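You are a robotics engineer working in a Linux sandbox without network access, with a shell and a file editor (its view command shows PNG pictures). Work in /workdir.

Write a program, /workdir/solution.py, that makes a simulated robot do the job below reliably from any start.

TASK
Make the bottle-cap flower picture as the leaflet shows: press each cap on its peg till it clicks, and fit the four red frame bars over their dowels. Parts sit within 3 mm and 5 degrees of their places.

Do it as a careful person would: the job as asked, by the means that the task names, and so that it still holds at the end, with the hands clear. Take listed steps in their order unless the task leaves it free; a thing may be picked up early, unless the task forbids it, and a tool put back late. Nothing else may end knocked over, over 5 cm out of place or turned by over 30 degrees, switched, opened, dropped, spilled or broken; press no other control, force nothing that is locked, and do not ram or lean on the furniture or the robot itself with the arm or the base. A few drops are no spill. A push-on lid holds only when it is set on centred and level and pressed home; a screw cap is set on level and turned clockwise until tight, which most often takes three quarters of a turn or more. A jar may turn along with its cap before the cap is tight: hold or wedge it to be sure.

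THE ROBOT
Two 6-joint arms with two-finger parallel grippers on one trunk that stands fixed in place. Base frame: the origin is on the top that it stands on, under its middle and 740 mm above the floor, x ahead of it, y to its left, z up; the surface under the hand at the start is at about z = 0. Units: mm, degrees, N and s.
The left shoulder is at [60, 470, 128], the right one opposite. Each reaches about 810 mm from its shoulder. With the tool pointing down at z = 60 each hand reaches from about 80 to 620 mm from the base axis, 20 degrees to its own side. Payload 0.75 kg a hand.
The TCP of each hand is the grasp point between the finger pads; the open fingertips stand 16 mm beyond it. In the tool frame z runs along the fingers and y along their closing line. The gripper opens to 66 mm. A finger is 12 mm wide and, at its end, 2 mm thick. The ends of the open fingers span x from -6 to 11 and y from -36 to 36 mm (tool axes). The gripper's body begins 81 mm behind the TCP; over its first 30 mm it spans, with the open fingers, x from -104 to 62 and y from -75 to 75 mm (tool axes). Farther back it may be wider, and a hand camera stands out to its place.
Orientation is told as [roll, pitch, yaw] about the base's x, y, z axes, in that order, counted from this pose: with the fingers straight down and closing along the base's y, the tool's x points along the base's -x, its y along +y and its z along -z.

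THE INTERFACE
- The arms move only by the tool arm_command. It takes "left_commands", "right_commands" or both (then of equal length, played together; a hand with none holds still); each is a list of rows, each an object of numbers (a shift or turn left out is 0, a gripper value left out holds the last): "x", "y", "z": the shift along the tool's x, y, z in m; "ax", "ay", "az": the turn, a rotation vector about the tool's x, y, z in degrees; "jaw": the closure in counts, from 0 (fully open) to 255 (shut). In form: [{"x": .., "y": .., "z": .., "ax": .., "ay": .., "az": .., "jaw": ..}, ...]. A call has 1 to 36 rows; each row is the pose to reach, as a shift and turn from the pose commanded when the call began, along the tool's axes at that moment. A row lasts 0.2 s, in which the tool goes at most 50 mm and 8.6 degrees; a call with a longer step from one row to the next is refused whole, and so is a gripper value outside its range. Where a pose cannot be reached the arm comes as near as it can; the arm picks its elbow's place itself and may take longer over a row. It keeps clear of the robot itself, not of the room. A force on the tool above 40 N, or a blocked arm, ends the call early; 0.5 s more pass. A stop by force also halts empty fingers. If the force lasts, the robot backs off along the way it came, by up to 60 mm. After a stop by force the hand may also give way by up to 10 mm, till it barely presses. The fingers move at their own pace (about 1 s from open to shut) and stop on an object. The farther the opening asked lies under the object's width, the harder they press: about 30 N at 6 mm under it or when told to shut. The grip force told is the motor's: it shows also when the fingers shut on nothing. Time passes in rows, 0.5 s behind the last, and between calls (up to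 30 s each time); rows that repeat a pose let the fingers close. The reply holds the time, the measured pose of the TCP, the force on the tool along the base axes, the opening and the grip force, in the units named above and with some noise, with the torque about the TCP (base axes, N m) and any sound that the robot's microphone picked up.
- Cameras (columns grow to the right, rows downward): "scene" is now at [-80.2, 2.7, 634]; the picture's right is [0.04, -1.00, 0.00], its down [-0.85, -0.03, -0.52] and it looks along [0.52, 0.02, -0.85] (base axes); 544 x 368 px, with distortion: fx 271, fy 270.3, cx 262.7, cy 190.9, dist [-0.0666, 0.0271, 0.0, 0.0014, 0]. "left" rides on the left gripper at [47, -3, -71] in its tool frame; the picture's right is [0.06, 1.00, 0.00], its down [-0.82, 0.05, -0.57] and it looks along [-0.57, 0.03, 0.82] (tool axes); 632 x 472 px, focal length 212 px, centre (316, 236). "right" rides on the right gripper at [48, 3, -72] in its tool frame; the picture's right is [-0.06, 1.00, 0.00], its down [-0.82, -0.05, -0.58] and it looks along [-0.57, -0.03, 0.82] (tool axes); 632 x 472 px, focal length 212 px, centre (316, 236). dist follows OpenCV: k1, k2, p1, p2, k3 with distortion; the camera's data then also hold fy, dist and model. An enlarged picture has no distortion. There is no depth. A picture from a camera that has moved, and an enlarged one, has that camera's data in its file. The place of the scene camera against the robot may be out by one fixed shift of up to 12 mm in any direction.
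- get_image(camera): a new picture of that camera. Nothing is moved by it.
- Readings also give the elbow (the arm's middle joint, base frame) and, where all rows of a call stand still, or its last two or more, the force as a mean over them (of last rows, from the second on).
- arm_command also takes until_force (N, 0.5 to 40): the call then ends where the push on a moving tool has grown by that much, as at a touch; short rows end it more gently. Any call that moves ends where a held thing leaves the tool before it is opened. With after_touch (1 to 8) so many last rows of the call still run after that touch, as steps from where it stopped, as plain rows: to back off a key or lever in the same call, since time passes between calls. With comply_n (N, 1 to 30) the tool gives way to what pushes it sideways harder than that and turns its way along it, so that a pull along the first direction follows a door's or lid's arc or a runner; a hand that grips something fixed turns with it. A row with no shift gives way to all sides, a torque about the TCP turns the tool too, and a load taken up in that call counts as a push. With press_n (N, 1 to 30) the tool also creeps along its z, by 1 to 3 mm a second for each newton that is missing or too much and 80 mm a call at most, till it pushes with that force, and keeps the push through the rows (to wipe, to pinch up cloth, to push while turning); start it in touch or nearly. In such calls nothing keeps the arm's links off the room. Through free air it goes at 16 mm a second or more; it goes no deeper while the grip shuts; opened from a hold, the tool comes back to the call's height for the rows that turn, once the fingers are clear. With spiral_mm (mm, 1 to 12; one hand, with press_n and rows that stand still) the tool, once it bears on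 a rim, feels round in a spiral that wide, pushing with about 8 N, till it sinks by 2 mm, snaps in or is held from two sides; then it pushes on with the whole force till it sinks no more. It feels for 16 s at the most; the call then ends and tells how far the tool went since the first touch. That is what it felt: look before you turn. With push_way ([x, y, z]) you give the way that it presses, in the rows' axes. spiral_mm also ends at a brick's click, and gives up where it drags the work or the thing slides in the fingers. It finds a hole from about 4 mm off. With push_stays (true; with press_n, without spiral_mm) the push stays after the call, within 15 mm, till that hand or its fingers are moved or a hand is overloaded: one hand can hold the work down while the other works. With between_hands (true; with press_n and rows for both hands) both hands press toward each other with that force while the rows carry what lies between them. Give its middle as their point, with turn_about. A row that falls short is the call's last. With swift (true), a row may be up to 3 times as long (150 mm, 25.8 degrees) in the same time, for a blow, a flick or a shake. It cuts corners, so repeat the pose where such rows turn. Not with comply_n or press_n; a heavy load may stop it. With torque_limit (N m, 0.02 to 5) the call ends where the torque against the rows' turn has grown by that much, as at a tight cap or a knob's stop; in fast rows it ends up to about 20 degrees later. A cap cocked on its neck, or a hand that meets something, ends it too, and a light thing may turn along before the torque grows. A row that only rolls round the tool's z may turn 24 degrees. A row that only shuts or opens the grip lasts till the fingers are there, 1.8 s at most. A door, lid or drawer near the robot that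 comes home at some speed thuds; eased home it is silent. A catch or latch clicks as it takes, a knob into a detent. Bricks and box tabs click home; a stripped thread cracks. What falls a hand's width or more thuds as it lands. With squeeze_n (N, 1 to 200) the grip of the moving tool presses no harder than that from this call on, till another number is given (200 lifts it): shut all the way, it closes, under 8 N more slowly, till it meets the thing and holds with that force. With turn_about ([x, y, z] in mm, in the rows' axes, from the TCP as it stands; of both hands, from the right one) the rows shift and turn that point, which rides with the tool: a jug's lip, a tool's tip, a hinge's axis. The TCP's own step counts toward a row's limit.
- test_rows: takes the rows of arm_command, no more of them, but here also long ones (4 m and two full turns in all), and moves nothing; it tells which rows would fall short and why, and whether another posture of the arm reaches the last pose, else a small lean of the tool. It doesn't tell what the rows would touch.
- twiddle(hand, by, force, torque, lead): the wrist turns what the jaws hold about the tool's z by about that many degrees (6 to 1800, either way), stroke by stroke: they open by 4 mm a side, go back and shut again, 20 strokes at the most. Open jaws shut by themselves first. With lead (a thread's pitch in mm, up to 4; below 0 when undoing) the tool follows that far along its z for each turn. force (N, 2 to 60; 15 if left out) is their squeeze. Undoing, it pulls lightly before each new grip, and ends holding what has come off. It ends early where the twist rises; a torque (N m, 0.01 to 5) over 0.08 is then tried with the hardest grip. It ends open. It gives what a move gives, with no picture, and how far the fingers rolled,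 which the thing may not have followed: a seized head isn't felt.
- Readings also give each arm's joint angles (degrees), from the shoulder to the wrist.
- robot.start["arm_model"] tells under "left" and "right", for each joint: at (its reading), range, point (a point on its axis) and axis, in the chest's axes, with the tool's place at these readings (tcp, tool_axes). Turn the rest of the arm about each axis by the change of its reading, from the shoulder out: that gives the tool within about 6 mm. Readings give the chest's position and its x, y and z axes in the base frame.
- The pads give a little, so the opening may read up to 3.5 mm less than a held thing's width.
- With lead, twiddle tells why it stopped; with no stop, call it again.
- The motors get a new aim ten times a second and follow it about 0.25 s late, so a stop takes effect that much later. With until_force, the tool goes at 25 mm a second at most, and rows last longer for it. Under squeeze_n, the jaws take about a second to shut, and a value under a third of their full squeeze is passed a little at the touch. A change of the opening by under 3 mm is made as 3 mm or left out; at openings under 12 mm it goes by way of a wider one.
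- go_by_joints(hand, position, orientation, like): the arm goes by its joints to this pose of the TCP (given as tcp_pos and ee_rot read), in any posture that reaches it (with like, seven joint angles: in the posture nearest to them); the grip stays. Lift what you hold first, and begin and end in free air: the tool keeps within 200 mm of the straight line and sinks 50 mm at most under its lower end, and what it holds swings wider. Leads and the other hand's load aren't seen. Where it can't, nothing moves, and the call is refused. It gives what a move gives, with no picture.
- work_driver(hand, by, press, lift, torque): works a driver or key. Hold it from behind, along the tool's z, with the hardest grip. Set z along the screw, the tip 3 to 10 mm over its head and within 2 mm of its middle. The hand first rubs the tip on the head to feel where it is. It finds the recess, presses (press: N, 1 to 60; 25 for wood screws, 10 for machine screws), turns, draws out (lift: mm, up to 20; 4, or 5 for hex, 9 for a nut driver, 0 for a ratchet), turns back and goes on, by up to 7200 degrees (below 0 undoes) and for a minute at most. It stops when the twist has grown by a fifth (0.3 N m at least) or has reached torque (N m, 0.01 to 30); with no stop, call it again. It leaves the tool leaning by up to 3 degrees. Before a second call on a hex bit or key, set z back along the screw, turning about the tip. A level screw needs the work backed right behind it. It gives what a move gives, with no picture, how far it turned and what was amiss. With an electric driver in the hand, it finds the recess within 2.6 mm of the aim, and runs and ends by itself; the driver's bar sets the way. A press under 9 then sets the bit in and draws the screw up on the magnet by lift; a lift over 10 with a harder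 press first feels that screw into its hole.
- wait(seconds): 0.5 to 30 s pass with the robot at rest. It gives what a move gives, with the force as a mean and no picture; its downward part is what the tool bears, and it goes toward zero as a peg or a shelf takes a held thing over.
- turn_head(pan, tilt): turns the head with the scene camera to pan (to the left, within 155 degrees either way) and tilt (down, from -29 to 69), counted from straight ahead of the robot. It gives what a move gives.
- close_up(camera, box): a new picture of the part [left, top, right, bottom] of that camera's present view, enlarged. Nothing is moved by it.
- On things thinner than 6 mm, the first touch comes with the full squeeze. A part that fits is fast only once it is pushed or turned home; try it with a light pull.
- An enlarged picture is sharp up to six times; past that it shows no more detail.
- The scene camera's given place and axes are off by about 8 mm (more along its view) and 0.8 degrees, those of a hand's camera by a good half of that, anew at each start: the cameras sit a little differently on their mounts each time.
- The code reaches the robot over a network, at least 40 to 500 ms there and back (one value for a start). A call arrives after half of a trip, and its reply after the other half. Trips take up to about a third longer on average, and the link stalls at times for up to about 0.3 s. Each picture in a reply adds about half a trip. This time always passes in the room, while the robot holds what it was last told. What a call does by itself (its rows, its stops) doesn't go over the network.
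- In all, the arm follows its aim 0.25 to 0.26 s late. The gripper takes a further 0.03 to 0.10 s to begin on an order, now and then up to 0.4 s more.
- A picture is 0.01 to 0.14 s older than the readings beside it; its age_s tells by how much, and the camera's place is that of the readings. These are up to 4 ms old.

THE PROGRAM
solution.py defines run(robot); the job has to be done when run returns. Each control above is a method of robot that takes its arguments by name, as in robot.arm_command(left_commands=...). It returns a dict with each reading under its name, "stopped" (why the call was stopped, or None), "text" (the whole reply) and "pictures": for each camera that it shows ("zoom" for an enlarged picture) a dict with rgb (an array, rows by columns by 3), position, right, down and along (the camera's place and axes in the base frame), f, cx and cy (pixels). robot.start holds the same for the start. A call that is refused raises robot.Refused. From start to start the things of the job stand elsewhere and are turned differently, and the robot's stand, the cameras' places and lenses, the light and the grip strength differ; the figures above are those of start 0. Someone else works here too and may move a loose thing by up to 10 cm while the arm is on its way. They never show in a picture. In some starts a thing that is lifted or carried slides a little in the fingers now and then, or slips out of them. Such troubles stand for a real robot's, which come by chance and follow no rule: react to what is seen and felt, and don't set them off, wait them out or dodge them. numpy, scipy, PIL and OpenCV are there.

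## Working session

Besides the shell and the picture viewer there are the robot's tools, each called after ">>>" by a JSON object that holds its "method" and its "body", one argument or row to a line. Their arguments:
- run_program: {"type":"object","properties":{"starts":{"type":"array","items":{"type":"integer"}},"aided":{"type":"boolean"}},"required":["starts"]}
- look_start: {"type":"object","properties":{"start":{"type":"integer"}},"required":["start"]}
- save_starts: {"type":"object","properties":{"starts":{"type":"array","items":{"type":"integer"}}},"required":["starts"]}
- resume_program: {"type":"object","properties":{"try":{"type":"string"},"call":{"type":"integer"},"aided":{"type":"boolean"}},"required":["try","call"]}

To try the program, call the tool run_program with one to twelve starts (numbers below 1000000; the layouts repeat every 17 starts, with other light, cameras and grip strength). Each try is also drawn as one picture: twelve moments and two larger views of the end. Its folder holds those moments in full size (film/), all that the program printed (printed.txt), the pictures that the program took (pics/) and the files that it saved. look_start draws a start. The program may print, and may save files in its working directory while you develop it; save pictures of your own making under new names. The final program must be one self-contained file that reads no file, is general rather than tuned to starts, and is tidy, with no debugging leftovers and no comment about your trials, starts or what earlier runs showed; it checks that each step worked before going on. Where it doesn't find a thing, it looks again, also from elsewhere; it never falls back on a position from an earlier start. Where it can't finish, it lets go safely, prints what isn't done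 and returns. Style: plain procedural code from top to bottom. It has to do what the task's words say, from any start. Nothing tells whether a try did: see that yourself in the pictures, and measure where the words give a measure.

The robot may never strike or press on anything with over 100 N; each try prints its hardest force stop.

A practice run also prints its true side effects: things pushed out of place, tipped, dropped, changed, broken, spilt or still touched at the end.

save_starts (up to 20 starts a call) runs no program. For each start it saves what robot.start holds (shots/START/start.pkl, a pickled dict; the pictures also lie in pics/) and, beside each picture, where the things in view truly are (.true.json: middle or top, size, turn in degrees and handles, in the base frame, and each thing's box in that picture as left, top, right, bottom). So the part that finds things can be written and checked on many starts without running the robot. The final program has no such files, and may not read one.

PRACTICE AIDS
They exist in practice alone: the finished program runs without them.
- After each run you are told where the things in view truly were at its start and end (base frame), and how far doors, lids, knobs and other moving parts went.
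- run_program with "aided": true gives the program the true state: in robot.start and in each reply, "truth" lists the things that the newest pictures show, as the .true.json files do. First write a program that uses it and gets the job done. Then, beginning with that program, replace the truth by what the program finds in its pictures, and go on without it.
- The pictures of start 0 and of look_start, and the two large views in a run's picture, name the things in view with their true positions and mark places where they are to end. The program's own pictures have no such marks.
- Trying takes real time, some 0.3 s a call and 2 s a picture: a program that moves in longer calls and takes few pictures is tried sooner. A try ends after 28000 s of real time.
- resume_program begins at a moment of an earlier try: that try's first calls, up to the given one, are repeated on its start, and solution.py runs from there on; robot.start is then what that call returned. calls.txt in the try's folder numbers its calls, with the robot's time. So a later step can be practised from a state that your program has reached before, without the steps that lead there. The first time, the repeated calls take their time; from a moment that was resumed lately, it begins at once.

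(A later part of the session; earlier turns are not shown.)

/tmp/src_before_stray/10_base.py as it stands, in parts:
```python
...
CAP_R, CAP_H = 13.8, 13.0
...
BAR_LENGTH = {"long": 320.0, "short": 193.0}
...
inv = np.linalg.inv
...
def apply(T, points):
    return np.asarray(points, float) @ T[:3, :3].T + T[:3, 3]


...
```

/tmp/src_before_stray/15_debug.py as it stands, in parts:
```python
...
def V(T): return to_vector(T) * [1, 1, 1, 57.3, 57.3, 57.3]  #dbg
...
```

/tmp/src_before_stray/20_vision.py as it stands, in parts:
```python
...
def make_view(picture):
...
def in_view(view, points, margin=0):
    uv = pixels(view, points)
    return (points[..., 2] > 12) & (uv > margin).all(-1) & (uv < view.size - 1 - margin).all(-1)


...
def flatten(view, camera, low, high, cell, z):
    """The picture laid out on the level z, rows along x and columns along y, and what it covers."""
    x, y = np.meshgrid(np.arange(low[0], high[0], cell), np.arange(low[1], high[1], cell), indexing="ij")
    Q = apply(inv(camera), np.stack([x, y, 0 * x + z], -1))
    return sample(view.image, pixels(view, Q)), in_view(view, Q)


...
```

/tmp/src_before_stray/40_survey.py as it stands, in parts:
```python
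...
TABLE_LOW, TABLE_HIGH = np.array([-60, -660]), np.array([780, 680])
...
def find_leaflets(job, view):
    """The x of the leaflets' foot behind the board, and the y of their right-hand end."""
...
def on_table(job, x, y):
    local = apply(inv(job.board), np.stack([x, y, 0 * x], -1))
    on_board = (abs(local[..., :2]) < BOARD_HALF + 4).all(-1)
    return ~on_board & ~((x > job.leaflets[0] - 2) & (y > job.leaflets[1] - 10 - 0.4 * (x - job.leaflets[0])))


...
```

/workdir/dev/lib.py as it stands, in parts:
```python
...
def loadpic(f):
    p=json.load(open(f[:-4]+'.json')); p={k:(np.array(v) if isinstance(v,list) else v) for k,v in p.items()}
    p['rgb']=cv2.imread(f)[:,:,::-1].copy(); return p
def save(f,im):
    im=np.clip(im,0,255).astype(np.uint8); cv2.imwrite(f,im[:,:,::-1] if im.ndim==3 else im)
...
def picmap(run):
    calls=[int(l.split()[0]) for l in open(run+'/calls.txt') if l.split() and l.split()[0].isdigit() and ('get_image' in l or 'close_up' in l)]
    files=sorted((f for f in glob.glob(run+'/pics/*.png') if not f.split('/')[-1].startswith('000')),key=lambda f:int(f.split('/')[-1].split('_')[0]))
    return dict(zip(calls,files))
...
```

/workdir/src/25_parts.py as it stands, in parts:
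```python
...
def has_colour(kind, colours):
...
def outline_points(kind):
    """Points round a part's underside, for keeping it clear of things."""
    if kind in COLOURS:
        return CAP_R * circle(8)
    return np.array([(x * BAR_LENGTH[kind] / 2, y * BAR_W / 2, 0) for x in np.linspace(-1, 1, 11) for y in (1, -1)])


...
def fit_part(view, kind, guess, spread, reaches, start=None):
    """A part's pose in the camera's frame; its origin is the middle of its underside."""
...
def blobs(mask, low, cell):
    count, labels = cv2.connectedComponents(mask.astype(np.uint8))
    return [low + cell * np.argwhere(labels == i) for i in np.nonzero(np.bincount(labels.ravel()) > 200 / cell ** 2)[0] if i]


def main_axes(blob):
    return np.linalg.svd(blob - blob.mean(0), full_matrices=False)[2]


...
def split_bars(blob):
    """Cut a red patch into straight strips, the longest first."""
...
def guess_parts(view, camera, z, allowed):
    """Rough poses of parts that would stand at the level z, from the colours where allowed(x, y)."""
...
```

```bash
cd /workdir && cat src/40_survey.py src/50_plan.py
```

```text
# ---------------------------------------------------------------- surveying the table

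TABLE_LOW, TABLE_HIGH = np.array([-60, -660]), np.array([780, 680])


def zoom_on(job, xs, ys):
    """An enlarged picture of a patch of the table from the scene camera."""
    uv = pixels(job.overview, apply(inv(job.eye), [[x, y, 0] for x in xs for y in ys]))
    box = np.r_[np.maximum(uv.min(0), 0), np.minimum(uv.max(0), job.overview.size)]
    return make_view(job.robot.close_up(camera="scene", box=[int(b) for b in box])["pictures"]["zoom"])


def find_board(job):
    """Turn the head till the board is seen; this also tells where the scene camera truly is."""
    for pan, tilt in ((0, 55), (0, 62), (12, 50), (-12, 50)):
        job.robot.turn_head(pan=pan, tilt=tilt)
        job.overview = make_view(job.robot.get_image(camera="scene")["pictures"]["scene"])
        job.eye = job.overview.told
        view = zoom_on(job, (100, 600), (-250, 250))
        fit = search_board(view, view.told, (330, 0))
        if fit is not None:
            job.board = levelled(view.told @ fit.X)
            job.eye = job.board @ inv(fit.X)
            return True
    return False


def find_leaflets(job, view):
    """The x of the leaflets' foot behind the board, and the y of their right-hand end."""
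    low = job.board[:2, 3] + [135, -330]
    image, seen = flatten(view, job.eye, low, low + [150, 660], 2, 0)
    light = logs(image)[..., 1]
    sheets = [b for b in blobs(seen & (light > np.median(light[:15]) + 0.25), low, 2) if np.ptp(b[:, 1]) > 70]
    if not sheets:
        return low + [50, 0]
    x, y = np.vstack(sheets).T
    foot = np.percentile([x[y == column].min() for column in np.unique(y)], 15)
    return np.array([foot, np.median([y[x == row].min() + 0.2 * (row - foot) for row in np.unique(x[x >= foot])])])


def on_table(job, x, y):
    local = apply(inv(job.board), np.stack([x, y, 0 * x], -1))
    on_board = (abs(local[..., :2]) < BOARD_HALF + 4).all(-1)
    return ~on_board & ~((x > job.leaflets[0] - 2) & (y > job.leaflets[1] - 10 - 0.4 * (x - job.leaflets[0])))


def find_clutter(job, view):
    """Spots on the table that are coloured by something other than the kit."""
    cell = 6
    image, seen = flatten(view, job.eye, TABLE_LOW, TABLE_HIGH, cell, 0)
    spots = TABLE_LOW + cell * np.argwhere(seen)
    red, blue = (t[seen] - np.median(t[seen]) for t in tints(image))
    spots = spots[(np.hypot(red, blue) > 0.3) & on_table(job, *spots.T)]
    local = apply(inv(job.board), np.c_[spots, np.zeros(len(spots))])
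    spots = spots[(abs(local[:, :2]) > BOARD_HALF + 35).any(1)]
    return spots[(gaps(spots, np.array([footprint(p) for p in job.parts]).reshape(-1, 6)) > 24).all(1)]


def survey(job):
    """Park both arms and list the parts that lie loose on the table."""
    for arm in job.arms:
        park(arm)
    x, y = job.board[:2, 3]
    views = [zoom_on(job, (x - 260, x + 290), (y - 290, y + 290)), zoom_on(job, (-20, x + 230), (100, 620)),
             zoom_on(job, (-20, x + 350), (-620, -100))]
    fit = search_board(views[0], job.eye, (x, y), job.capped)
    if fit is not None:
        job.board = levelled(job.eye @ fit.X)
    job.leaflets = job.leaflets if job.leaflets is not None else find_leaflets(job, views[0])
    found = [p for view in views
             for p in find_parts(view, job.eye, TABLE_LOW, TABLE_HIGH, lambda x, y: on_table(job, x, y))]
    job.parts = []
    for part in sorted(found, key=lambda p: -p.share):
        if all(norm(part.pose[:2, 3] - p.pose[:2, 3]) > 18 for p in job.parts):
            job.parts.append(part)
    job.clutter = np.vstack([find_clutter(job, view) for view in views])


# ---------------------------------------------------------------- keeping clear of things

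LEAFLET_LEAN, LEAFLET_H = np.radians(25), 280.0
ROBOT_BODY = np.array([(0, 0, 50, 30), (0, 0, 32, 700)] + [(60, y, r, h) for y in (470, -470)
                                                           for r, h in ((105, 20), (60, 170))], float)
PAD_X = 3.0
COMFORTABLE_REACH = 550.0


def footprint(part):
    """A part as a rounded strip: its two ends, its radius and its top."""
    half, radius = (0, CAP_R) if part.kind in COLOURS else (BAR_LENGTH[part.kind] / 2 - 5, BAR_W / 2)
    ends = apply(part.pose, [[half, 0, BAR_H], [-half, 0, BAR_H]])
    return np.r_[ends[:, :2].ravel(), radius, ends[:, 2].max()]


def posts(spots, radius, top):
    spots = np.reshape(spots, (-1, np.shape(spots)[-1]))[:, :2]
    return np.c_[spots, spots, np.zeros(len(spots)) + radius, np.zeros(len(spots)) + top]


def gaps(points, strips):
    """The level distance from each point to each strip."""
    run = strips[:, 2:4] - strips[:, :2]
    offset = points[:, None, :2] - strips[:, :2]
    share = np.clip((offset * run).sum(2) / ((run ** 2).sum(1) + 1e-9), 0, 1)
    return norm(offset - share[..., None] * run, axis=2) - strips[:, 4]


def obstacles(arm, without=None):
    """All that stands on the table as strips, leaving out one loose part or one place."""
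    job = arm.job
    corners = apply(job.board, np.c_[[[1, 1], [1, -1], [-1, -1], [-1, 1]] * BOARD_HALF, np.zeros(4)])[:, :2]
    strips = [np.c_[corners, np.roll(corners, 1, 0), np.ones(4), np.full(4, BOARD_TOP)], posts(job.clutter, 4, 80),
              posts(apply(arm.base, ROBOT_BODY[:, :3] * [1, 1, 0]), ROBOT_BODY[:, 2], ROBOT_BODY[:, 3])]
    strips += [footprint(part) for part in job.parts if part is not without]
    for place in job.places:
        seat = job.board @ place.seat
        if place is without:
            continue
        if place.filled:
            strips.append(footprint(SimpleNamespace(kind=place.kind, pose=seat)))
        elif place.kind in COLOURS:
            strips.append(posts(seat[:2, 3], PEG_R, BOARD_TOP + PEG_H))
        else:
            strips.append(posts(apply(seat, holes(place.kind)), 3, BOARD_TOP + DOWEL_H))
    return np.vstack(strips)


def holes(kind):
    return np.array([[1, 0, 0], [-1, 0, 0]]) * BAR_HOLE.get(kind, 0.0)


def room(job, points, strips):
    """How far points stay from the strips that reach up to them and from the leaflets."""
    strips = strips[gaps(points.mean(0)[None], strips)[0] < 40 + norm(points - points.mean(0), axis=1).max()]
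    level = np.where(points[:, 2:] < strips[:, 5] + 1.5, gaps(points, strips), 99).min(initial=99)
    ahead = (job.leaflets[0] - points[:, 0]) * np.cos(LEAFLET_LEAN) + points[:, 2] * np.sin(LEAFLET_LEAN)
    leaflets = np.max([ahead, job.leaflets[1] - points[:, 1], points[:, 2] - LEAFLET_H], axis=0).min()
    return min(level, leaflets - 4)


def bearing(arm, T):
    """The direction from the shoulder to the wrist, and how far that is."""
    wrist = T[:3, 3] - WRIST_TO_TCP * T[:3, 2] - apply(arm.base, SHOULDER * [1, arm.side, 1])
    return np.arctan2(wrist[1], wrist[0]), norm(wrist[:2])


def hand_yaw(T):
    return np.arctan2(-T[0, 1], T[1, 1])


def awkwardness(arm, T, width, strips):
    """A cost for working at the tool pose T; it is infinite where that cannot be done."""
    way, reach = bearing(arm, T)
    twist = abs(wrap(hand_yaw(T) - way))
    if reach > 588 or twist > 2.2 or not all(reachable(arm, raised(T, h), 0.04) for h in (0, 55)):
        return np.inf
    clear = room(arm.job, apply(T, hand_hull(width)), strips)
    if clear < 0.3:
        return np.inf
    failures = sum(norm(T[:3, 3] - P[:3, 3]) < 15 and angle_between(T, P) < 0.3 for P in arm.tried)
    stretch = 0.15 * max(reach - COMFORTABLE_REACH, 0) + 0.05 * max(190 - reach, 0)
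    return 12 / min(clear, 12) + 0.5 * twist ** 2 + stretch + 3 * failures


# ---------------------------------------------------------------- choosing how to hold a part


def part_width(kind):
    return 2 * CAP_R if kind in COLOURS else BAR_W


def hold_pose(lean, shift=0.0):
    """The tool's pose in the frame of a part that it holds."""
    axes = hand_axes(0, lean)
    pad = np.array([shift, 0, 3.0 + 5 * abs(np.sin(lean))])
    return pose(pad - axes @ [PAD_X, 0, TIP], axes)


def best_turn(arm, kind, where, hold, width, strips):
    """The cheapest way to turn a part's frame at where, given its symmetry: cost and pose."""
    turns = np.radians(np.arange(0, 360, 12 if kind in COLOURS else 180))
    options = [where @ pose(rotation=rot_z(turn)) for turn in turns]
    return min(((awkwardness(arm, P @ hold, width, strips), P) for P in options), key=lambda o: o[0])


def holds(kind):
    """The ways to hold a part, each with a cost."""
    shifts = [0] if kind in COLOURS else [0, -20, -40]
    return [(abs(lean) / 8 + abs(shift) / 15, hold_pose(np.radians(lean), shift))
            for lean in (0, 10, 20, 30, 40, -12, -24) for shift in shifts]


def plan_transfer(arm, part, goal, place=None):
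    """The best way for this arm to take a loose part and to put it at goal."""
    best = SimpleNamespace(cost=np.inf)
    width, around_part, around_goal = part_width(part.kind), obstacles(arm, part), obstacles(arm, place or part)
    if max(bearing(arm, P)[1] for P in (part.pose, goal)) > 750:
        return best
    for cost, hold in sorted(holds(part.kind), key=lambda h: h[0]):
        if cost + 2 > best.cost:
            break
        put, end = best_turn(arm, part.kind, goal, hold, width + 8, around_goal)
        if put < np.inf:
            take, start = best_turn(arm, part.kind, part.pose, hold, width + 12, around_part)
            if cost + take + put < best.cost:
                best = SimpleNamespace(cost=cost + take + put, arm=arm, part=part, hold=hold, start=start, end=end)
    return best


# ---------------------------------------------------------------- travelling


def swing(arm, A, B, share):
    """A pose between two others on a path that goes round the shoulder."""
    shoulder = pose(apply(arm.base, SHOULDER * [1, arm.side, 0]))
    ways = np.array([bearing(arm, T)[0] for T in (A, B)])
    twists = wrap(np.array([hand_yaw(A), hand_yaw(B)]) - ways)
    ends = [pose(rotation=rot_z(-way)) @ inv(shoulder) @ T for way, T in zip(ways, (A, B))]
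    T = between(*(pose(E[:3, 3], rot_z(-twist) @ E[:3, :3]) for E, twist in zip(ends, twists)), share)
    mix = [1 - share, share]
    return shoulder @ pose(rotation=rot_z(ways @ mix)) @ pose(T[:3, 3], rot_z(twists @ mix) @ T[:3, :3])


def travel(arm, goal, load=np.zeros((0, 3)), width=None, pace=28.0):
    """Go to goal through free air, by a detour if the hand or its load would come near something."""
    start, strips = tool(arm), obstacles(arm)
    hull = np.vstack([hand_hull(max(arm.width, width or 0)), load])
    turn = abs(joints(arm, goal) - arm.q).max()
    count = 2 + int(max(norm(goal[:3, 3] - start[:3, 3]) / pace, turn / np.radians(5)))
    best = None
    for detour in ([0, 0, 0], [-35, 0, 0], [35, 0, 0], [0, 0, 40], [-70, 0, 30], [70, 0, 30], [0, 0, 100], [-70, 0, 100]):
        path = [pose(np.sin(np.pi * s) ** 0.7 * np.array(detour)) @ swing(arm, start, goal, s)
                for s in eased(count + int(norm(detour) / 15))[:-1]] + [goal]
        clear = [room(arm.job, apply(T, hull), strips) if reachable(arm, T) else -99 for T in path]
        if best is None or min(clear) > best[0] + 1:
            best = min(clear), path
        if min(clear) >= min(10, clear[0] - 1, clear[-1] - 1):
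            break
    follow(arm, [joints(arm, T) for T in best[1]], width)


def park(arm):
    if not arm.parked:
        travel(arm, park_pose(arm), pace=35)
        arm.parked = True
```

```bash
cd /workdir && cat src/60_handle.py src/90_job.py
```

```text
# ---------------------------------------------------------------- taking, fitting and putting down

CARRY_HEIGHT = 42.0
NUDGES = (0, 0, 1.2, -1.2, 2.4, -2.4)


def locate(arm, view, eye, kind, guess, within):
    """Where a view from eye shows a loose part that should lie at guess."""
    spread = [within, within, 0.1, 1e-4, 1e-4, 1e-4] if kind in COLOURS else [within, within, 1, 1e-4, 0.002, within / 200]
    reaches = [r for r in (16, 8, 4, 2, 2 if kind in COLOURS else 1) if r <= within]
    fit = fit_part(view, kind, inv(eye) @ guess, spread, reaches)
    trace("locate", kind, fit.shares, V(inv(guess) @ eye @ fit.X))  #dbg
    LOG.append(("locate", ROBOT[0].calls, kind, eye, guess, eye @ fit.X, arm.side, arm.q))  #dbg
    if fit.shares[0] < 0.6 or (kind in BAR_LENGTH and fit.shares[1:].max() < 0.5):
        raise Setback(f"the {kind} part is not where it lay")
    return eye @ fit.X


def take(plan):
    """Pick a part up and lift it."""
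    arm, kind, hold = plan.arm, plan.part.kind, plan.hold
    width, at = part_width(kind), plan.start
    arm.tried += [plan.start @ hold, plan.end @ hold]
    for other in arm.job.arms:
        if other is not arm:
            park(other)
    back = min(0, 40 - BAR_HOLE.get(kind, 0) - hold[0, 3])
    travel(arm, raised(at, 50) @ pose([back, 0, 0]) @ hold, width=width + 12)
    at = locate(arm, look(arm), camera(arm), kind, at, 16)
    if back:
        move(arm, raised(at, 35) @ hold, 12)
    move(arm, raised(at, 16) @ hold, 12)
    settle(arm, raised(at, 16) @ hold, 1.0, slack=2)
    view, eye = look(arm), camera(arm)
    at = locate(arm, view, eye, kind, at, 4)
    touched = sink(arm, raised(at, 1.5) @ hold)
    table = apply(tool(arm), hand_hull(arm.width))[:, 2].min()
    trace("table", touched, table, at[2, 3], arm.force)  #dbg
    if not touched or table > 7:
        raise Setback(f"the fingers could not get down round the {kind} part")
    at = pose((at[:3, 3] - eye[:3, 3]) * (table - at[2, 3]) / (at[2, 3] - eye[2, 3])) @ at
    again = locate(arm, view, eye, kind, at, 4)
    at = again if kind in COLOURS else again @ pose([(inv(again) @ at)[0, 3], 0, 0])
    move(arm, at @ hold, 4)
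    miss = settle(arm, at @ hold, 0.7, apply(inv(hold), holes(kind)), slack=1.0)
    trace("take", kind, arm.name, "miss", miss, V(hold @ inv(tool(arm)) @ at))  #dbg
    grip(arm, 0)
    trace("width", arm.width)  #dbg
    if abs(arm.width - width + 1.2) > 2.6:
        raise Setback(f"the fingers did not close on the {kind} part")
    held = inv(tool(arm)) @ at
    held[1, 3] = 0
    arm.load = SimpleNamespace(kind=kind, held=held, source=at)
    arm.job.parts = [p for p in arm.job.parts if p is not plan.part]
    move(arm, raised(at, CARRY_HEIGHT) @ inv(held), 10)


def carry(arm, end):
    """Bring the load over end."""
    load = arm.load
    travel(arm, raised(end, CARRY_HEIGHT - end[2, 3]) @ inv(load.held), apply(load.held, outline_points(load.kind)), pace=22)


def look_at_load(arm, view):
    """Note how the load now sits in the fingers; it may have slid down."""
    load = arm.load
    turns, reaches = ([0.002, 0.002, 1e-4], (6, 3, 2)) if load.kind in COLOURS else ([0.005, 0.05, 0.03], (6, 3, 1.5, 1))
    fit = fit_part(view, load.kind, inv(arm.mount) @ load.held, [0.4, 1, 3] + turns, reaches)
    trace("load", fit.shares, V(inv(load.held) @ arm.mount @ fit.X))  #dbg
    LOG.append(("load", ROBOT[0].calls, load.kind, arm.mount, load.held, tool(arm), arm.job.board, list(arm.job.capped), arm.side, arm.q))  #dbg
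    if fit.share > 0.5:
        load.held = arm.mount @ fit.X


def look_at_board(arm, view):
    """The board's pose as this view shows it."""
    job, eye = arm.job, camera(arm)
    fit = track_board(view, inv(eye) @ job.board, (4, 2, 1, 0.7), job.capped, [4, 4, 1, 0.003, 0.003, 0.01])
    trace("board", fit.share, fit.hits, V(inv(job.board) @ eye @ fit.X))  #dbg
    if fit.share < 0.2 or fit.hits < 60:
        raise Setback("the board is not where it was")
    job.board = levelled(eye @ fit.X)
    return eye @ fit.X


def height_over(arm, end):
    """How high the load's underside is over end."""
    return (inv(end) @ tool(arm) @ arm.load.held)[2, 3]


def wiggle(arm, goal):
    """Bear lightly toward goal while the wrist circles, so that the load can find its way on."""
    share = np.linspace(0, 1, 33)[1:]
    radius = 2.5 * np.minimum(0.3 + share, 1) * np.minimum(8 * (1 - share), 1)
    wrist = np.linalg.pinv(jacobian(arm.side, arm.q)[[0, 1, 5], 3:])
    follow(arm, [joints(arm, goal) + np.r_[0, 0, 0, wrist @ [r * np.cos(a), r * np.sin(a), 0]]
                 for r, a in zip(radius, 22 * share)])


def lower(arm, end, top):
    """Let the load down on end in small steps; tell whether it got past the height top."""
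    hand = inv(arm.load.held)
    for height in (top - 1, top - 3, top - 6):
        follow(arm, [joints(arm, raised(end, height) @ hand)] * 2)
        trace("  lower", height, apply(inv(end) @ tool(arm) @ inv(hand), holes(arm.load.kind)[0]), arm.force)  #dbg
        if height_over(arm, end) > height + 2.5:
            wiggle(arm, raised(end, top - 3) @ hand)
            trace("  wiggle", apply(inv(end) @ tool(arm) @ inv(hand), holes(arm.load.kind)[0]), arm.force)  #dbg
            if height_over(arm, end) > top - 1.5:
                return False
            break
    move(arm, end @ hand, 3)
    trace("  lower", 0, apply(inv(end) @ tool(arm) @ inv(hand), holes(arm.load.kind)[0]), arm.force)  #dbg
    return height_over(arm, end) < top - 4


def let_go(arm):
    """Open the fingers a little and draw them off upward."""
    grip(arm, part_width(arm.load.kind) + 8)
    arm.load, start = None, tool(arm)
    move(arm, raised(start, 14), 4)
    move(arm, raised(start, CARRY_HEIGHT + 8 - start[2, 3] + TIP), 12)


def put_down(arm, end):
    """Set the load down on the table at end."""
    load = arm.load
    carry(arm, end)
    sink(arm, raised(end, 5) @ inv(load.held))
    at = tool(arm) @ load.held
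    trace("put down", V(inv(end) @ at))  #dbg
    arm.job.parts.append(SimpleNamespace(kind=load.kind, pose=levelled(at)))
    let_go(arm)


def press_home(arm, end):
    """Press harder and harder; tell whether the cap clicked."""
    for newtons in (8, 12, 15, 19, 23, 27):
        push(arm, raised(end, height_over(arm, end) - 0.5) @ inv(arm.load.held), newtons)
        trace("  press", newtons, apply(inv(end) @ tool(arm) @ arm.load.held, [0, 0, 0]), arm.force, arm.heard)  #dbg
        if "snap" in arm.heard or "click" in arm.heard:
            return True
    return False


def fit_load(arm, place, end):
    """Put the load on its peg or dowels and let go."""
    job, load = arm.job, arm.load
    seat, top = inv(job.board) @ end, PEG_H if place.kind in COLOURS else DOWEL_H
    carry(arm, end)
    for nudge in NUDGES:
        move(arm, raised(end, top + 5) @ inv(load.held), 5)
        settle(arm, raised(end, top + 5) @ inv(load.held), 1.5, slack=2.5)
        view = look(arm)
        look_at_load(arm, view)
        end = look_at_board(arm, view) @ seat @ pose([nudge, 0, 0])
        miss = settle(arm, raised(end, top + 2) @ inv(load.held), 0.35, apply(load.held, holes(load.kind)))
        trace("settled", miss, height_over(arm, end))  #dbg
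        arm.heard = ""
        if not lower(arm, end, top):
            continue
        if place.kind in COLOURS:
            home = press_home(arm, end)
        else:
            push(arm, end @ inv(load.held), 10)
            trace("  bar", height_over(arm, end), arm.force, arm.heard)  #dbg
            home = height_over(arm, end) < 3
        if home:
            mark(job, place, True)
            return let_go(arm)
    raise Setback(f"the {place.kind} part would not go on")


def mark(job, place, filled):
    place.filled = filled
    job.capped = [p.peg for p in job.places if p.filled and p.kind in COLOURS]


# ---------------------------------------------------------------- the job


def leaflet_places():
    """The places on the board, in the leaflet's order."""
    caps = [("yellow", (0, 6)), ("violet", range(1, 6)), ("white", range(7, 12)), ("white", (12,)), ("violet", (13,))]
    places = [(kind, peg, pose([*PEGS[peg], BOARD_TOP])) for kind, pegs in caps for peg in pegs]
    places += [("long", None, pose([x, 0, BOARD_TOP], rot_z(np.pi / 2))) for x in (106, -106)]
    places += [("short", None, pose([0, y, BOARD_TOP])) for y in (151, -151)]
    return [SimpleNamespace(kind=kind, peg=peg, seat=seat, filled=False) for kind, peg, seat in places]


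def free_spots(arm, kind, without=None):
    """Poses on the table with room round them for such a part."""
    job, strips = arm.job, obstacles(arm, without)
    x, y = np.mgrid[90:job.leaflets[0] - 40:15, -480:481:15].reshape(2, -1)
    spots = np.c_[x, y][on_table(job, x, y)]
    for offset in outline_points(kind):
        spots = spots[(gaps(spots + offset[:2], strips).min(1) > 16) & (spots[:, 0] + offset[0] < job.leaflets[0] - 20)]
    return [pose([*spot, 0]) for spot in spots]


def plan_relay(job, place, parts):
    """The first leg of a way by which a part, set down in between, can get to its place."""
    best, seat = SimpleNamespace(cost=np.inf), job.board @ place.seat
    spots = free_spots(job.arms[0], place.kind)
    spots.sort(key=lambda P: max(bearing(arm, P)[1] for arm in job.arms) + 3 * max(150 - norm(P[:2, 3]), 0))
    for spot in spots[:60:6]:
        stand_in = SimpleNamespace(kind=place.kind, pose=spot)
        onward = min(plan_transfer(arm, stand_in, seat, place).cost for arm in job.arms)
        if onward + 2 < best.cost:
            plan = cheapest(job, parts, spot)
            plan.cost += onward
            best = plan if plan.cost < best.cost else best
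        if best.cost < 9:
            break
    return best


def cheapest(job, parts, goal, place=None):
    return min((plan_transfer(arm, part, goal, place) for part in parts for arm in job.arms), key=lambda p: p.cost)


def fill(job, place):
    """Bring a part to its place, by way of the table if no hand can do it in one go."""
    for leg in range(3):
        parts = [part for part in job.parts if part.kind == place.kind]
        if not parts:
            raise Setback(f"no loose {place.kind} part is in sight")
        plan = cheapest(job, parts, job.board @ place.seat, place)
        relay = plan_relay(job, place, parts) if plan.cost > 10 and leg == 0 or plan.cost == np.inf else plan
        trace("PLAN", place.kind, place.peg, plan.cost, relay.cost)  #dbg
        if min(plan.cost, relay.cost) == np.inf:
            break
        if plan.cost <= relay.cost + 3:
            trace(" direct", plan.arm.name, V(plan.start), V(plan.hold), V(plan.end))  #dbg
            take(plan)
            return fit_load(plan.arm, place, plan.end)
        trace(" relay", relay.arm.name, V(relay.start), V(relay.hold), V(relay.end))  #dbg
        take(relay)
        put_down(relay.arm, relay.end)
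    raise Setback(f"no {place.kind} part is within reach")


def recover(job):
    """Get the hands free and clear, and look the table over afresh."""
    for arm in job.arms:
        if arm.parked:
            continue
        move(arm, raised(tool(arm), max(CARRY_HEIGHT + TIP + 10 - tool(arm)[2, 3], 5)), 8)
        jump(arm, tool(arm))
        if arm.load is not None and arm.width > 10:
            put_down(arm, arm.load.source)
        arm.load = None
        grip(arm, 40)
    survey(job)


def run(robot):
    robot = Counted(robot)  #dbg
    try:  #dbg
        work(robot)  #dbg
    finally:  #dbg
        print('cpu', round(time.process_time()))  #dbg
        dump()  #dbg
def work(robot):  #dbg
    job = SimpleNamespace(robot=robot, capped=[], leaflets=None, places=leaflet_places())
    job.arms = [make_arm(job, "left", 1), make_arm(job, "right", -1)]
    for arm in job.arms:
        jump(arm, park_pose(arm))
        arm.parked = True
    if not find_board(job):
        print("Not done: the board was not found.")
        return
    survey(job)
    for arm in job.arms:
        get_to_know(arm)
        park(arm)
    for place in job.places:
        for attempt in range(4):
            try:
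                fill(job, place)
                break
            except Setback as trouble:
                trace("SETBACK", trouble)  #dbg
                print(ROBOT[0].calls, trouble)  #dbg
                recover(job)
    survey(job)
    print("unfilled", [(p.kind, p.peg) for p in job.places if not p.filled])
```

```bash
cd /workdir && cat dev/c10.py dev/lib.py dev/m_drop.py dev/mk_resume.py dev/pics.py; ls runs/012_start9 runs/012_start9/pics | head -40; nproc
```

```text
exec(open('/workdir/dev/lib.py').read())
import time
for run in sorted(glob.glob('runs/01[234]_*')):
    PM=picmap(run); L=pickle.load(open(run+'/log.pkl','rb')); B,eye=L[0][-2:]
    job=SimpleNamespace(board=B,eye=eye); t=time.process_time()
    views=[make_view(loadpic(PM[n])) for n in (6,7,8)]
    job.leaflets=find_leaflets(job,views[0])
    found=[p for v in views for p in find_parts(v,eye,lambda x,y:on_table(job,x,y))]
    parts=[]
    for part in sorted(found, key=lambda p: -p.share):
        if all(norm(part.pose[:2, 3] - p.pose[:2, 3]) > 18 for p in parts): parts.append(part)
    print(run[5:],[sum(p.kind==k for p in parts) for k in COLOURS+('long','short')],round(min(p.share for p in parts),2),round(time.process_time()-t,1),end='; ')
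import glob,pickle,json,sys
exec(''.join(open(f).read() for f in sorted(glob.glob('/workdir/src/[0-8]*.py'))))
def loadpic(f):
    p=json.load(open(f[:-4]+'.json')); p={k:(np.array(v) if isinstance(v,list) else v) for k,v in p.items()}
    p['rgb']=cv2.imread(f)[:,:,::-1].copy(); return p
def save(f,im):
    im=np.clip(im,0,255).astype(np.uint8); cv2.imwrite(f,im[:,:,::-1] if im.ndim==3 else im)
np.set_printoptions(suppress=True,linewidth=200,precision=3)
def picmap(run):
    calls=[int(l.split()[0]) for l in open(run+'/calls.txt') if l.split() and l.split()[0].isdigit() and ('get_image' in l or 'close_up' in l)]
    files=sorted((f for f in glob.glob(run+'/pics/*.png') if not f.split('/')[-1].startswith('000')),key=lambda f:int(f.split('/')[-1].split('_')[0]))
    return dict(zip(calls,files))
def crop(view,X,fit=None,half=45,scale=3,gain=1.0):
    c=pixels(view,X[:3,3]); x0,y0=int(c[0]-half),int(c[1]-half)
    M=np.float32([[scale,0,-x0*scale],[0,scale,-y0*scale]])
    im=np.ascontiguousarray(np.clip(cv2.warpAffine(view.image,M,(2*half*scale,2*half*scale))*gain,0,255).astype(np.uint8))
    if fit is not None:
        for e in fit.found:
            for u in e.uv: cv2.circle(im,(int(round((u[0]-x0)*scale)),int(round((u[1]-y0)*scale))),1,(0,255,0),-1)
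    return im
def sheet(f,ims,n):
    ims=ims+[0*ims[0]]*(-len(ims)%n); save(f,np.vstack([np.hstack(ims[i:i+n]) for i in range(0,len(ims),n)]))
def run(robot):
    robot = Counted(robot)
    job = SimpleNamespace(robot=robot, capped=[], leaflets=None, places=leaflet_places())
    job.arms = [make_arm(job, "left", 1), make_arm(job, "right", -1)]
    for arm in job.arms:
        jump(arm, park_pose(arm)); arm.parked = True
    find_board(job); survey(job)
    for arm in job.arms:
        get_to_know(arm); park(arm)
    rng = np.random.default_rng(int(job.board[0, 3] * 10))
    for n, place in enumerate(job.places[:14]):
        try:
            plan = cheapest(job, [p for p in job.parts if p.kind == place.kind], job.board @ place.seat, place)
            take(plan); arm, load = plan.arm, plan.arm.load
            goal = raised(plan.end, CARRY_HEIGHT - plan.end[2, 3]) @ inv(load.held)
            start = tool(arm)
            count = 2 + int(norm(goal[:3, 3] - start[:3, 3]) / 22)
            path = [joints(arm, swing(arm, start, goal, s)) for s in eased(count)]
            k = int(count * rng.uniform(0.3, 0.9)); rows = []
            for i, q in enumerate(path[:k + 4]):
                T = chain(arm.side, aim(arm, q, np.sign(q - arm.q).astype(int)))[0]; v = to_vector(inv(arm.command) @ T)
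                rows.append(dict(zip(("x", "y", "z", "ax", "ay", "az"), np.r_[v[:3] / 1000, np.degrees(v[3:])].tolist())))
                if i >= k - 2: rows[-1]["jaw"] = 120
            try:
                note(arm, robot.arm_command(**{arm.name + "_commands": rows}, swift=True)); arm.command = T
            except robot.Refused as e: print(e)
            arm.load = None
            move(arm, raised(tool(arm), 20)); jump(arm, tool(arm))
        except Setback as e:
            print(e)
            for arm in job.arms:
                if not arm.parked: move(arm, raised(tool(arm), 30)); jump(arm, tool(arm))
    for arm in job.arms: park(arm)
    x, y = job.board[:2, 3]
    zoom_on(job, (x - 160, x + 160), (y - 300, y + 300))
    dump()
"""mk_resume.py RUN CALL MAIN: solution.py = src + restore(robot) -> job as at that PLAN call + MAIN"""
import sys,pickle,re,base64,glob
run,call,main=sys.argv[1],int(sys.argv[2]),sys.argv[3]
L=[l for l in pickle.load(open(f'/workdir/runs/{run}/log.pkl','rb')) if l[0]=='calib']
T=open(f'/workdir/runs/{run}/trace.txt').read()
filled=[]; 
for b in re.split(r'(?=\[\d+\] PLAN)',T)[1:]:
    m=re.match(r'\[(\d+)\] PLAN (\w+) (\w+)',b)
    if int(m.group(1))<call and ('snap' in b or ' bar ' in b) and 'SETBACK' not in b: filled.append((m.group(2),m.group(3)))
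src=''.join(open(f).read() for f in sorted(glob.glob('/workdir/src/[0-9]*.py')))
src+=f'''

import base64
def restore(robot):
    robot = Counted(robot)
    L = pickle.loads(base64.b64decode({base64.b64encode(pickle.dumps(L))!r}))
    job = SimpleNamespace(robot=robot, capped=[], leaflets=None, places=leaflet_places(), parts=[], clutter=np.zeros((0, 2)))
    pictures = {{n: robot.get_image(camera=n)["pictures"][n] for n in ("left", "right", "scene")}}
    robot.start = dict(robot.start, pictures=pictures)
    job.arms = [make_arm(job, "left", 1), make_arm(job, "right", -1)]
    job.overview = make_view(pictures["scene"])
    for arm, l in zip(job.arms, L):
        arm.sightings, arm.seen_mount, arm.offsets, arm.base, arm.mount, job.board, job.eye = l[2:]
        jump(arm, tool(arm))
    LOG.extend(L)
    for kind, peg in {filled!r}:
        mark(job, next(p for p in job.places if not p.filled and p.kind == kind and str(p.peg) == peg), True)
    job.leaflets = job.board[:2, 3] + [208, -212]
    survey(job)
    return job
def run(robot):
    try: test(restore(robot))
    finally: dump()
'''+open(main).read()
open('/workdir/solution.py','w').write(src)
exec(open('/workdir/dev/lib.py').read())
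import subprocess
fs=[]
for a in sys.argv[3:]:
    r,ns=a.split(':'); PM=picmap('runs/'+r); fs+=[PM[min(PM,key=lambda k:abs(k-int(n)))] for n in ns.split(',')]
subprocess.run(['python3','mm.py','v/a.png',sys.argv[1],sys.argv[2]]+fs)
runs/012_start9:
calls.txt
film
film.png
log.pkl
pics
printed.txt
solution.py
trace.txt

runs/012_start9/pics:
000_left.json
000_left.png
000_right.json
000_right.png
000_scene.json
000_scene.png
005_scene.json
005_scene.png
006_zoom.json
006_zoom.png
007_zoom.json
007_zoom.png
008_zoom.json
008_zoom.png
009_zoom.json
009_zoom.png
012_left.json
012_left.png
017_zoom.json
017_zoom.png
021_zoom.json
021_zoom.png
022_left.json
022_left.png
025_left.json
025_left.png
027_left.json
027_left.png
030_left.json
2
```

View /workdir/start0/pics/000_scene.png

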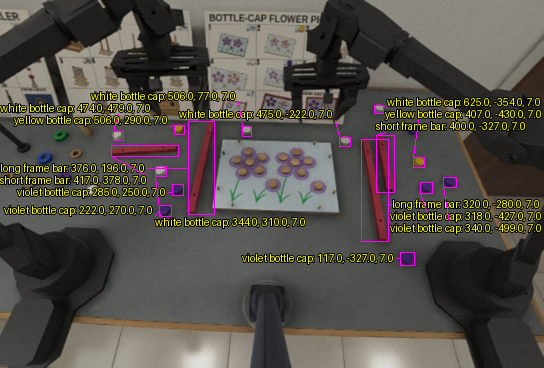

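```bash
cd /workdir && cat > dev/c12.py <<'E'
exec(open('/workdir/dev/lib.py').read())
run='runs/012_start9'
PM=picmap(run); L=pickle.load(open(run+'/log.pkl','rb')); B,eye=L[0][-2:]
job=SimpleNamespace(board=B,eye=eye)
views=[make_view(loadpic(PM[n])) for n in (6,7,8)]
job.leaflets=find_leaflets(job,views[0]); print(job.leaflets,B[:2,3])
for i,view in enumerate(views):
    image, seen = flatten(view, eye, TABLE_LOW, TABLE_HIGH, CELL, CAP_H / 2)
    seen[seen] = on_table(job,*(TABLE_LOW + CELL * np.argwhere(seen)).T)
    mask=seen&has_colour('red',image)
    for patch in blobs(cv2.morphologyEx(mask.astype(np.uint8), cv2.MORPH_OPEN, np.ones((3, 3))), TABLE_LOW, CELL):
        print(i,'patch',len(patch)*4,patch.mean(0),np.ptp(patch@main_axes(patch).T,axis=0),[(len(b)*4,np.ptp(b@main_axes(b).T,axis=0)) for b in split_bars(patch)])
    for g in guess_parts(view,eye,0,lambda x,y:on_table(job,x,y)):
        if g.kind in BAR_LENGTH:
            fit = fit_part(view, g.kind, inv(eye) @ g.pose, [8, 8, 10, 1e-4, 1e-4, 0.05], (6, 3, 2))
            print(i,g.kind,V(g.pose),fit.shares,in_view(view, apply(fit.X, outline_points(g.kind)), 3).all())
save('v/a.png',np.hstack([cv2.resize(v.image,(int(v.size[0]*420/v.size[1]),420)) for v in views]))
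E
python3 dev/c12.py
```

```text
[ 477.979 -205.072] [290.979  46.928]
0 patch 7992 [ 296.418 -174.44 ] [326.525  24.78 ] [(7992, array([326.525,  24.78 ]))]
0 patch 7460 [328.083 258.385] [295.059  25.7  ] [(7460, array([295.059,  25.7  ]))]
0 patch 2544 [ 283.384 -259.403] [108.021  26.203] [(2544, array([108.021,  26.203]))]
0 long [ 296.982 -174.423    0.       0.       0.       1.776] [1. 1. 1.] True
1 patch 7436 [327.94  258.677] [295.046  25.405] [(7436, array([295.046,  25.405]))]
1 patch 4796 [383.271 498.3  ] [206.925  24.649] [(4796, array([206.925,  24.649]))]
1 short [383.689 498.541   0.      0.      0.     29.879] [0.875 1.    1.   ] True
2 patch 8144 [ 296.602 -174.423] [326.523  25.309] [(8144, array([326.523,  25.309]))]
2 patch 5060 [ 297.328 -306.526] [203.061  25.804] [(5060, array([203.061,  25.804]))]
2 long [ 296.982 -174.412    0.       0.       0.       1.767] [0.958 0.958 0.542] True
2 short [ 297.348 -306.594    0.       0.       0.     106.765] [1.    0.958 1.   ] True
```

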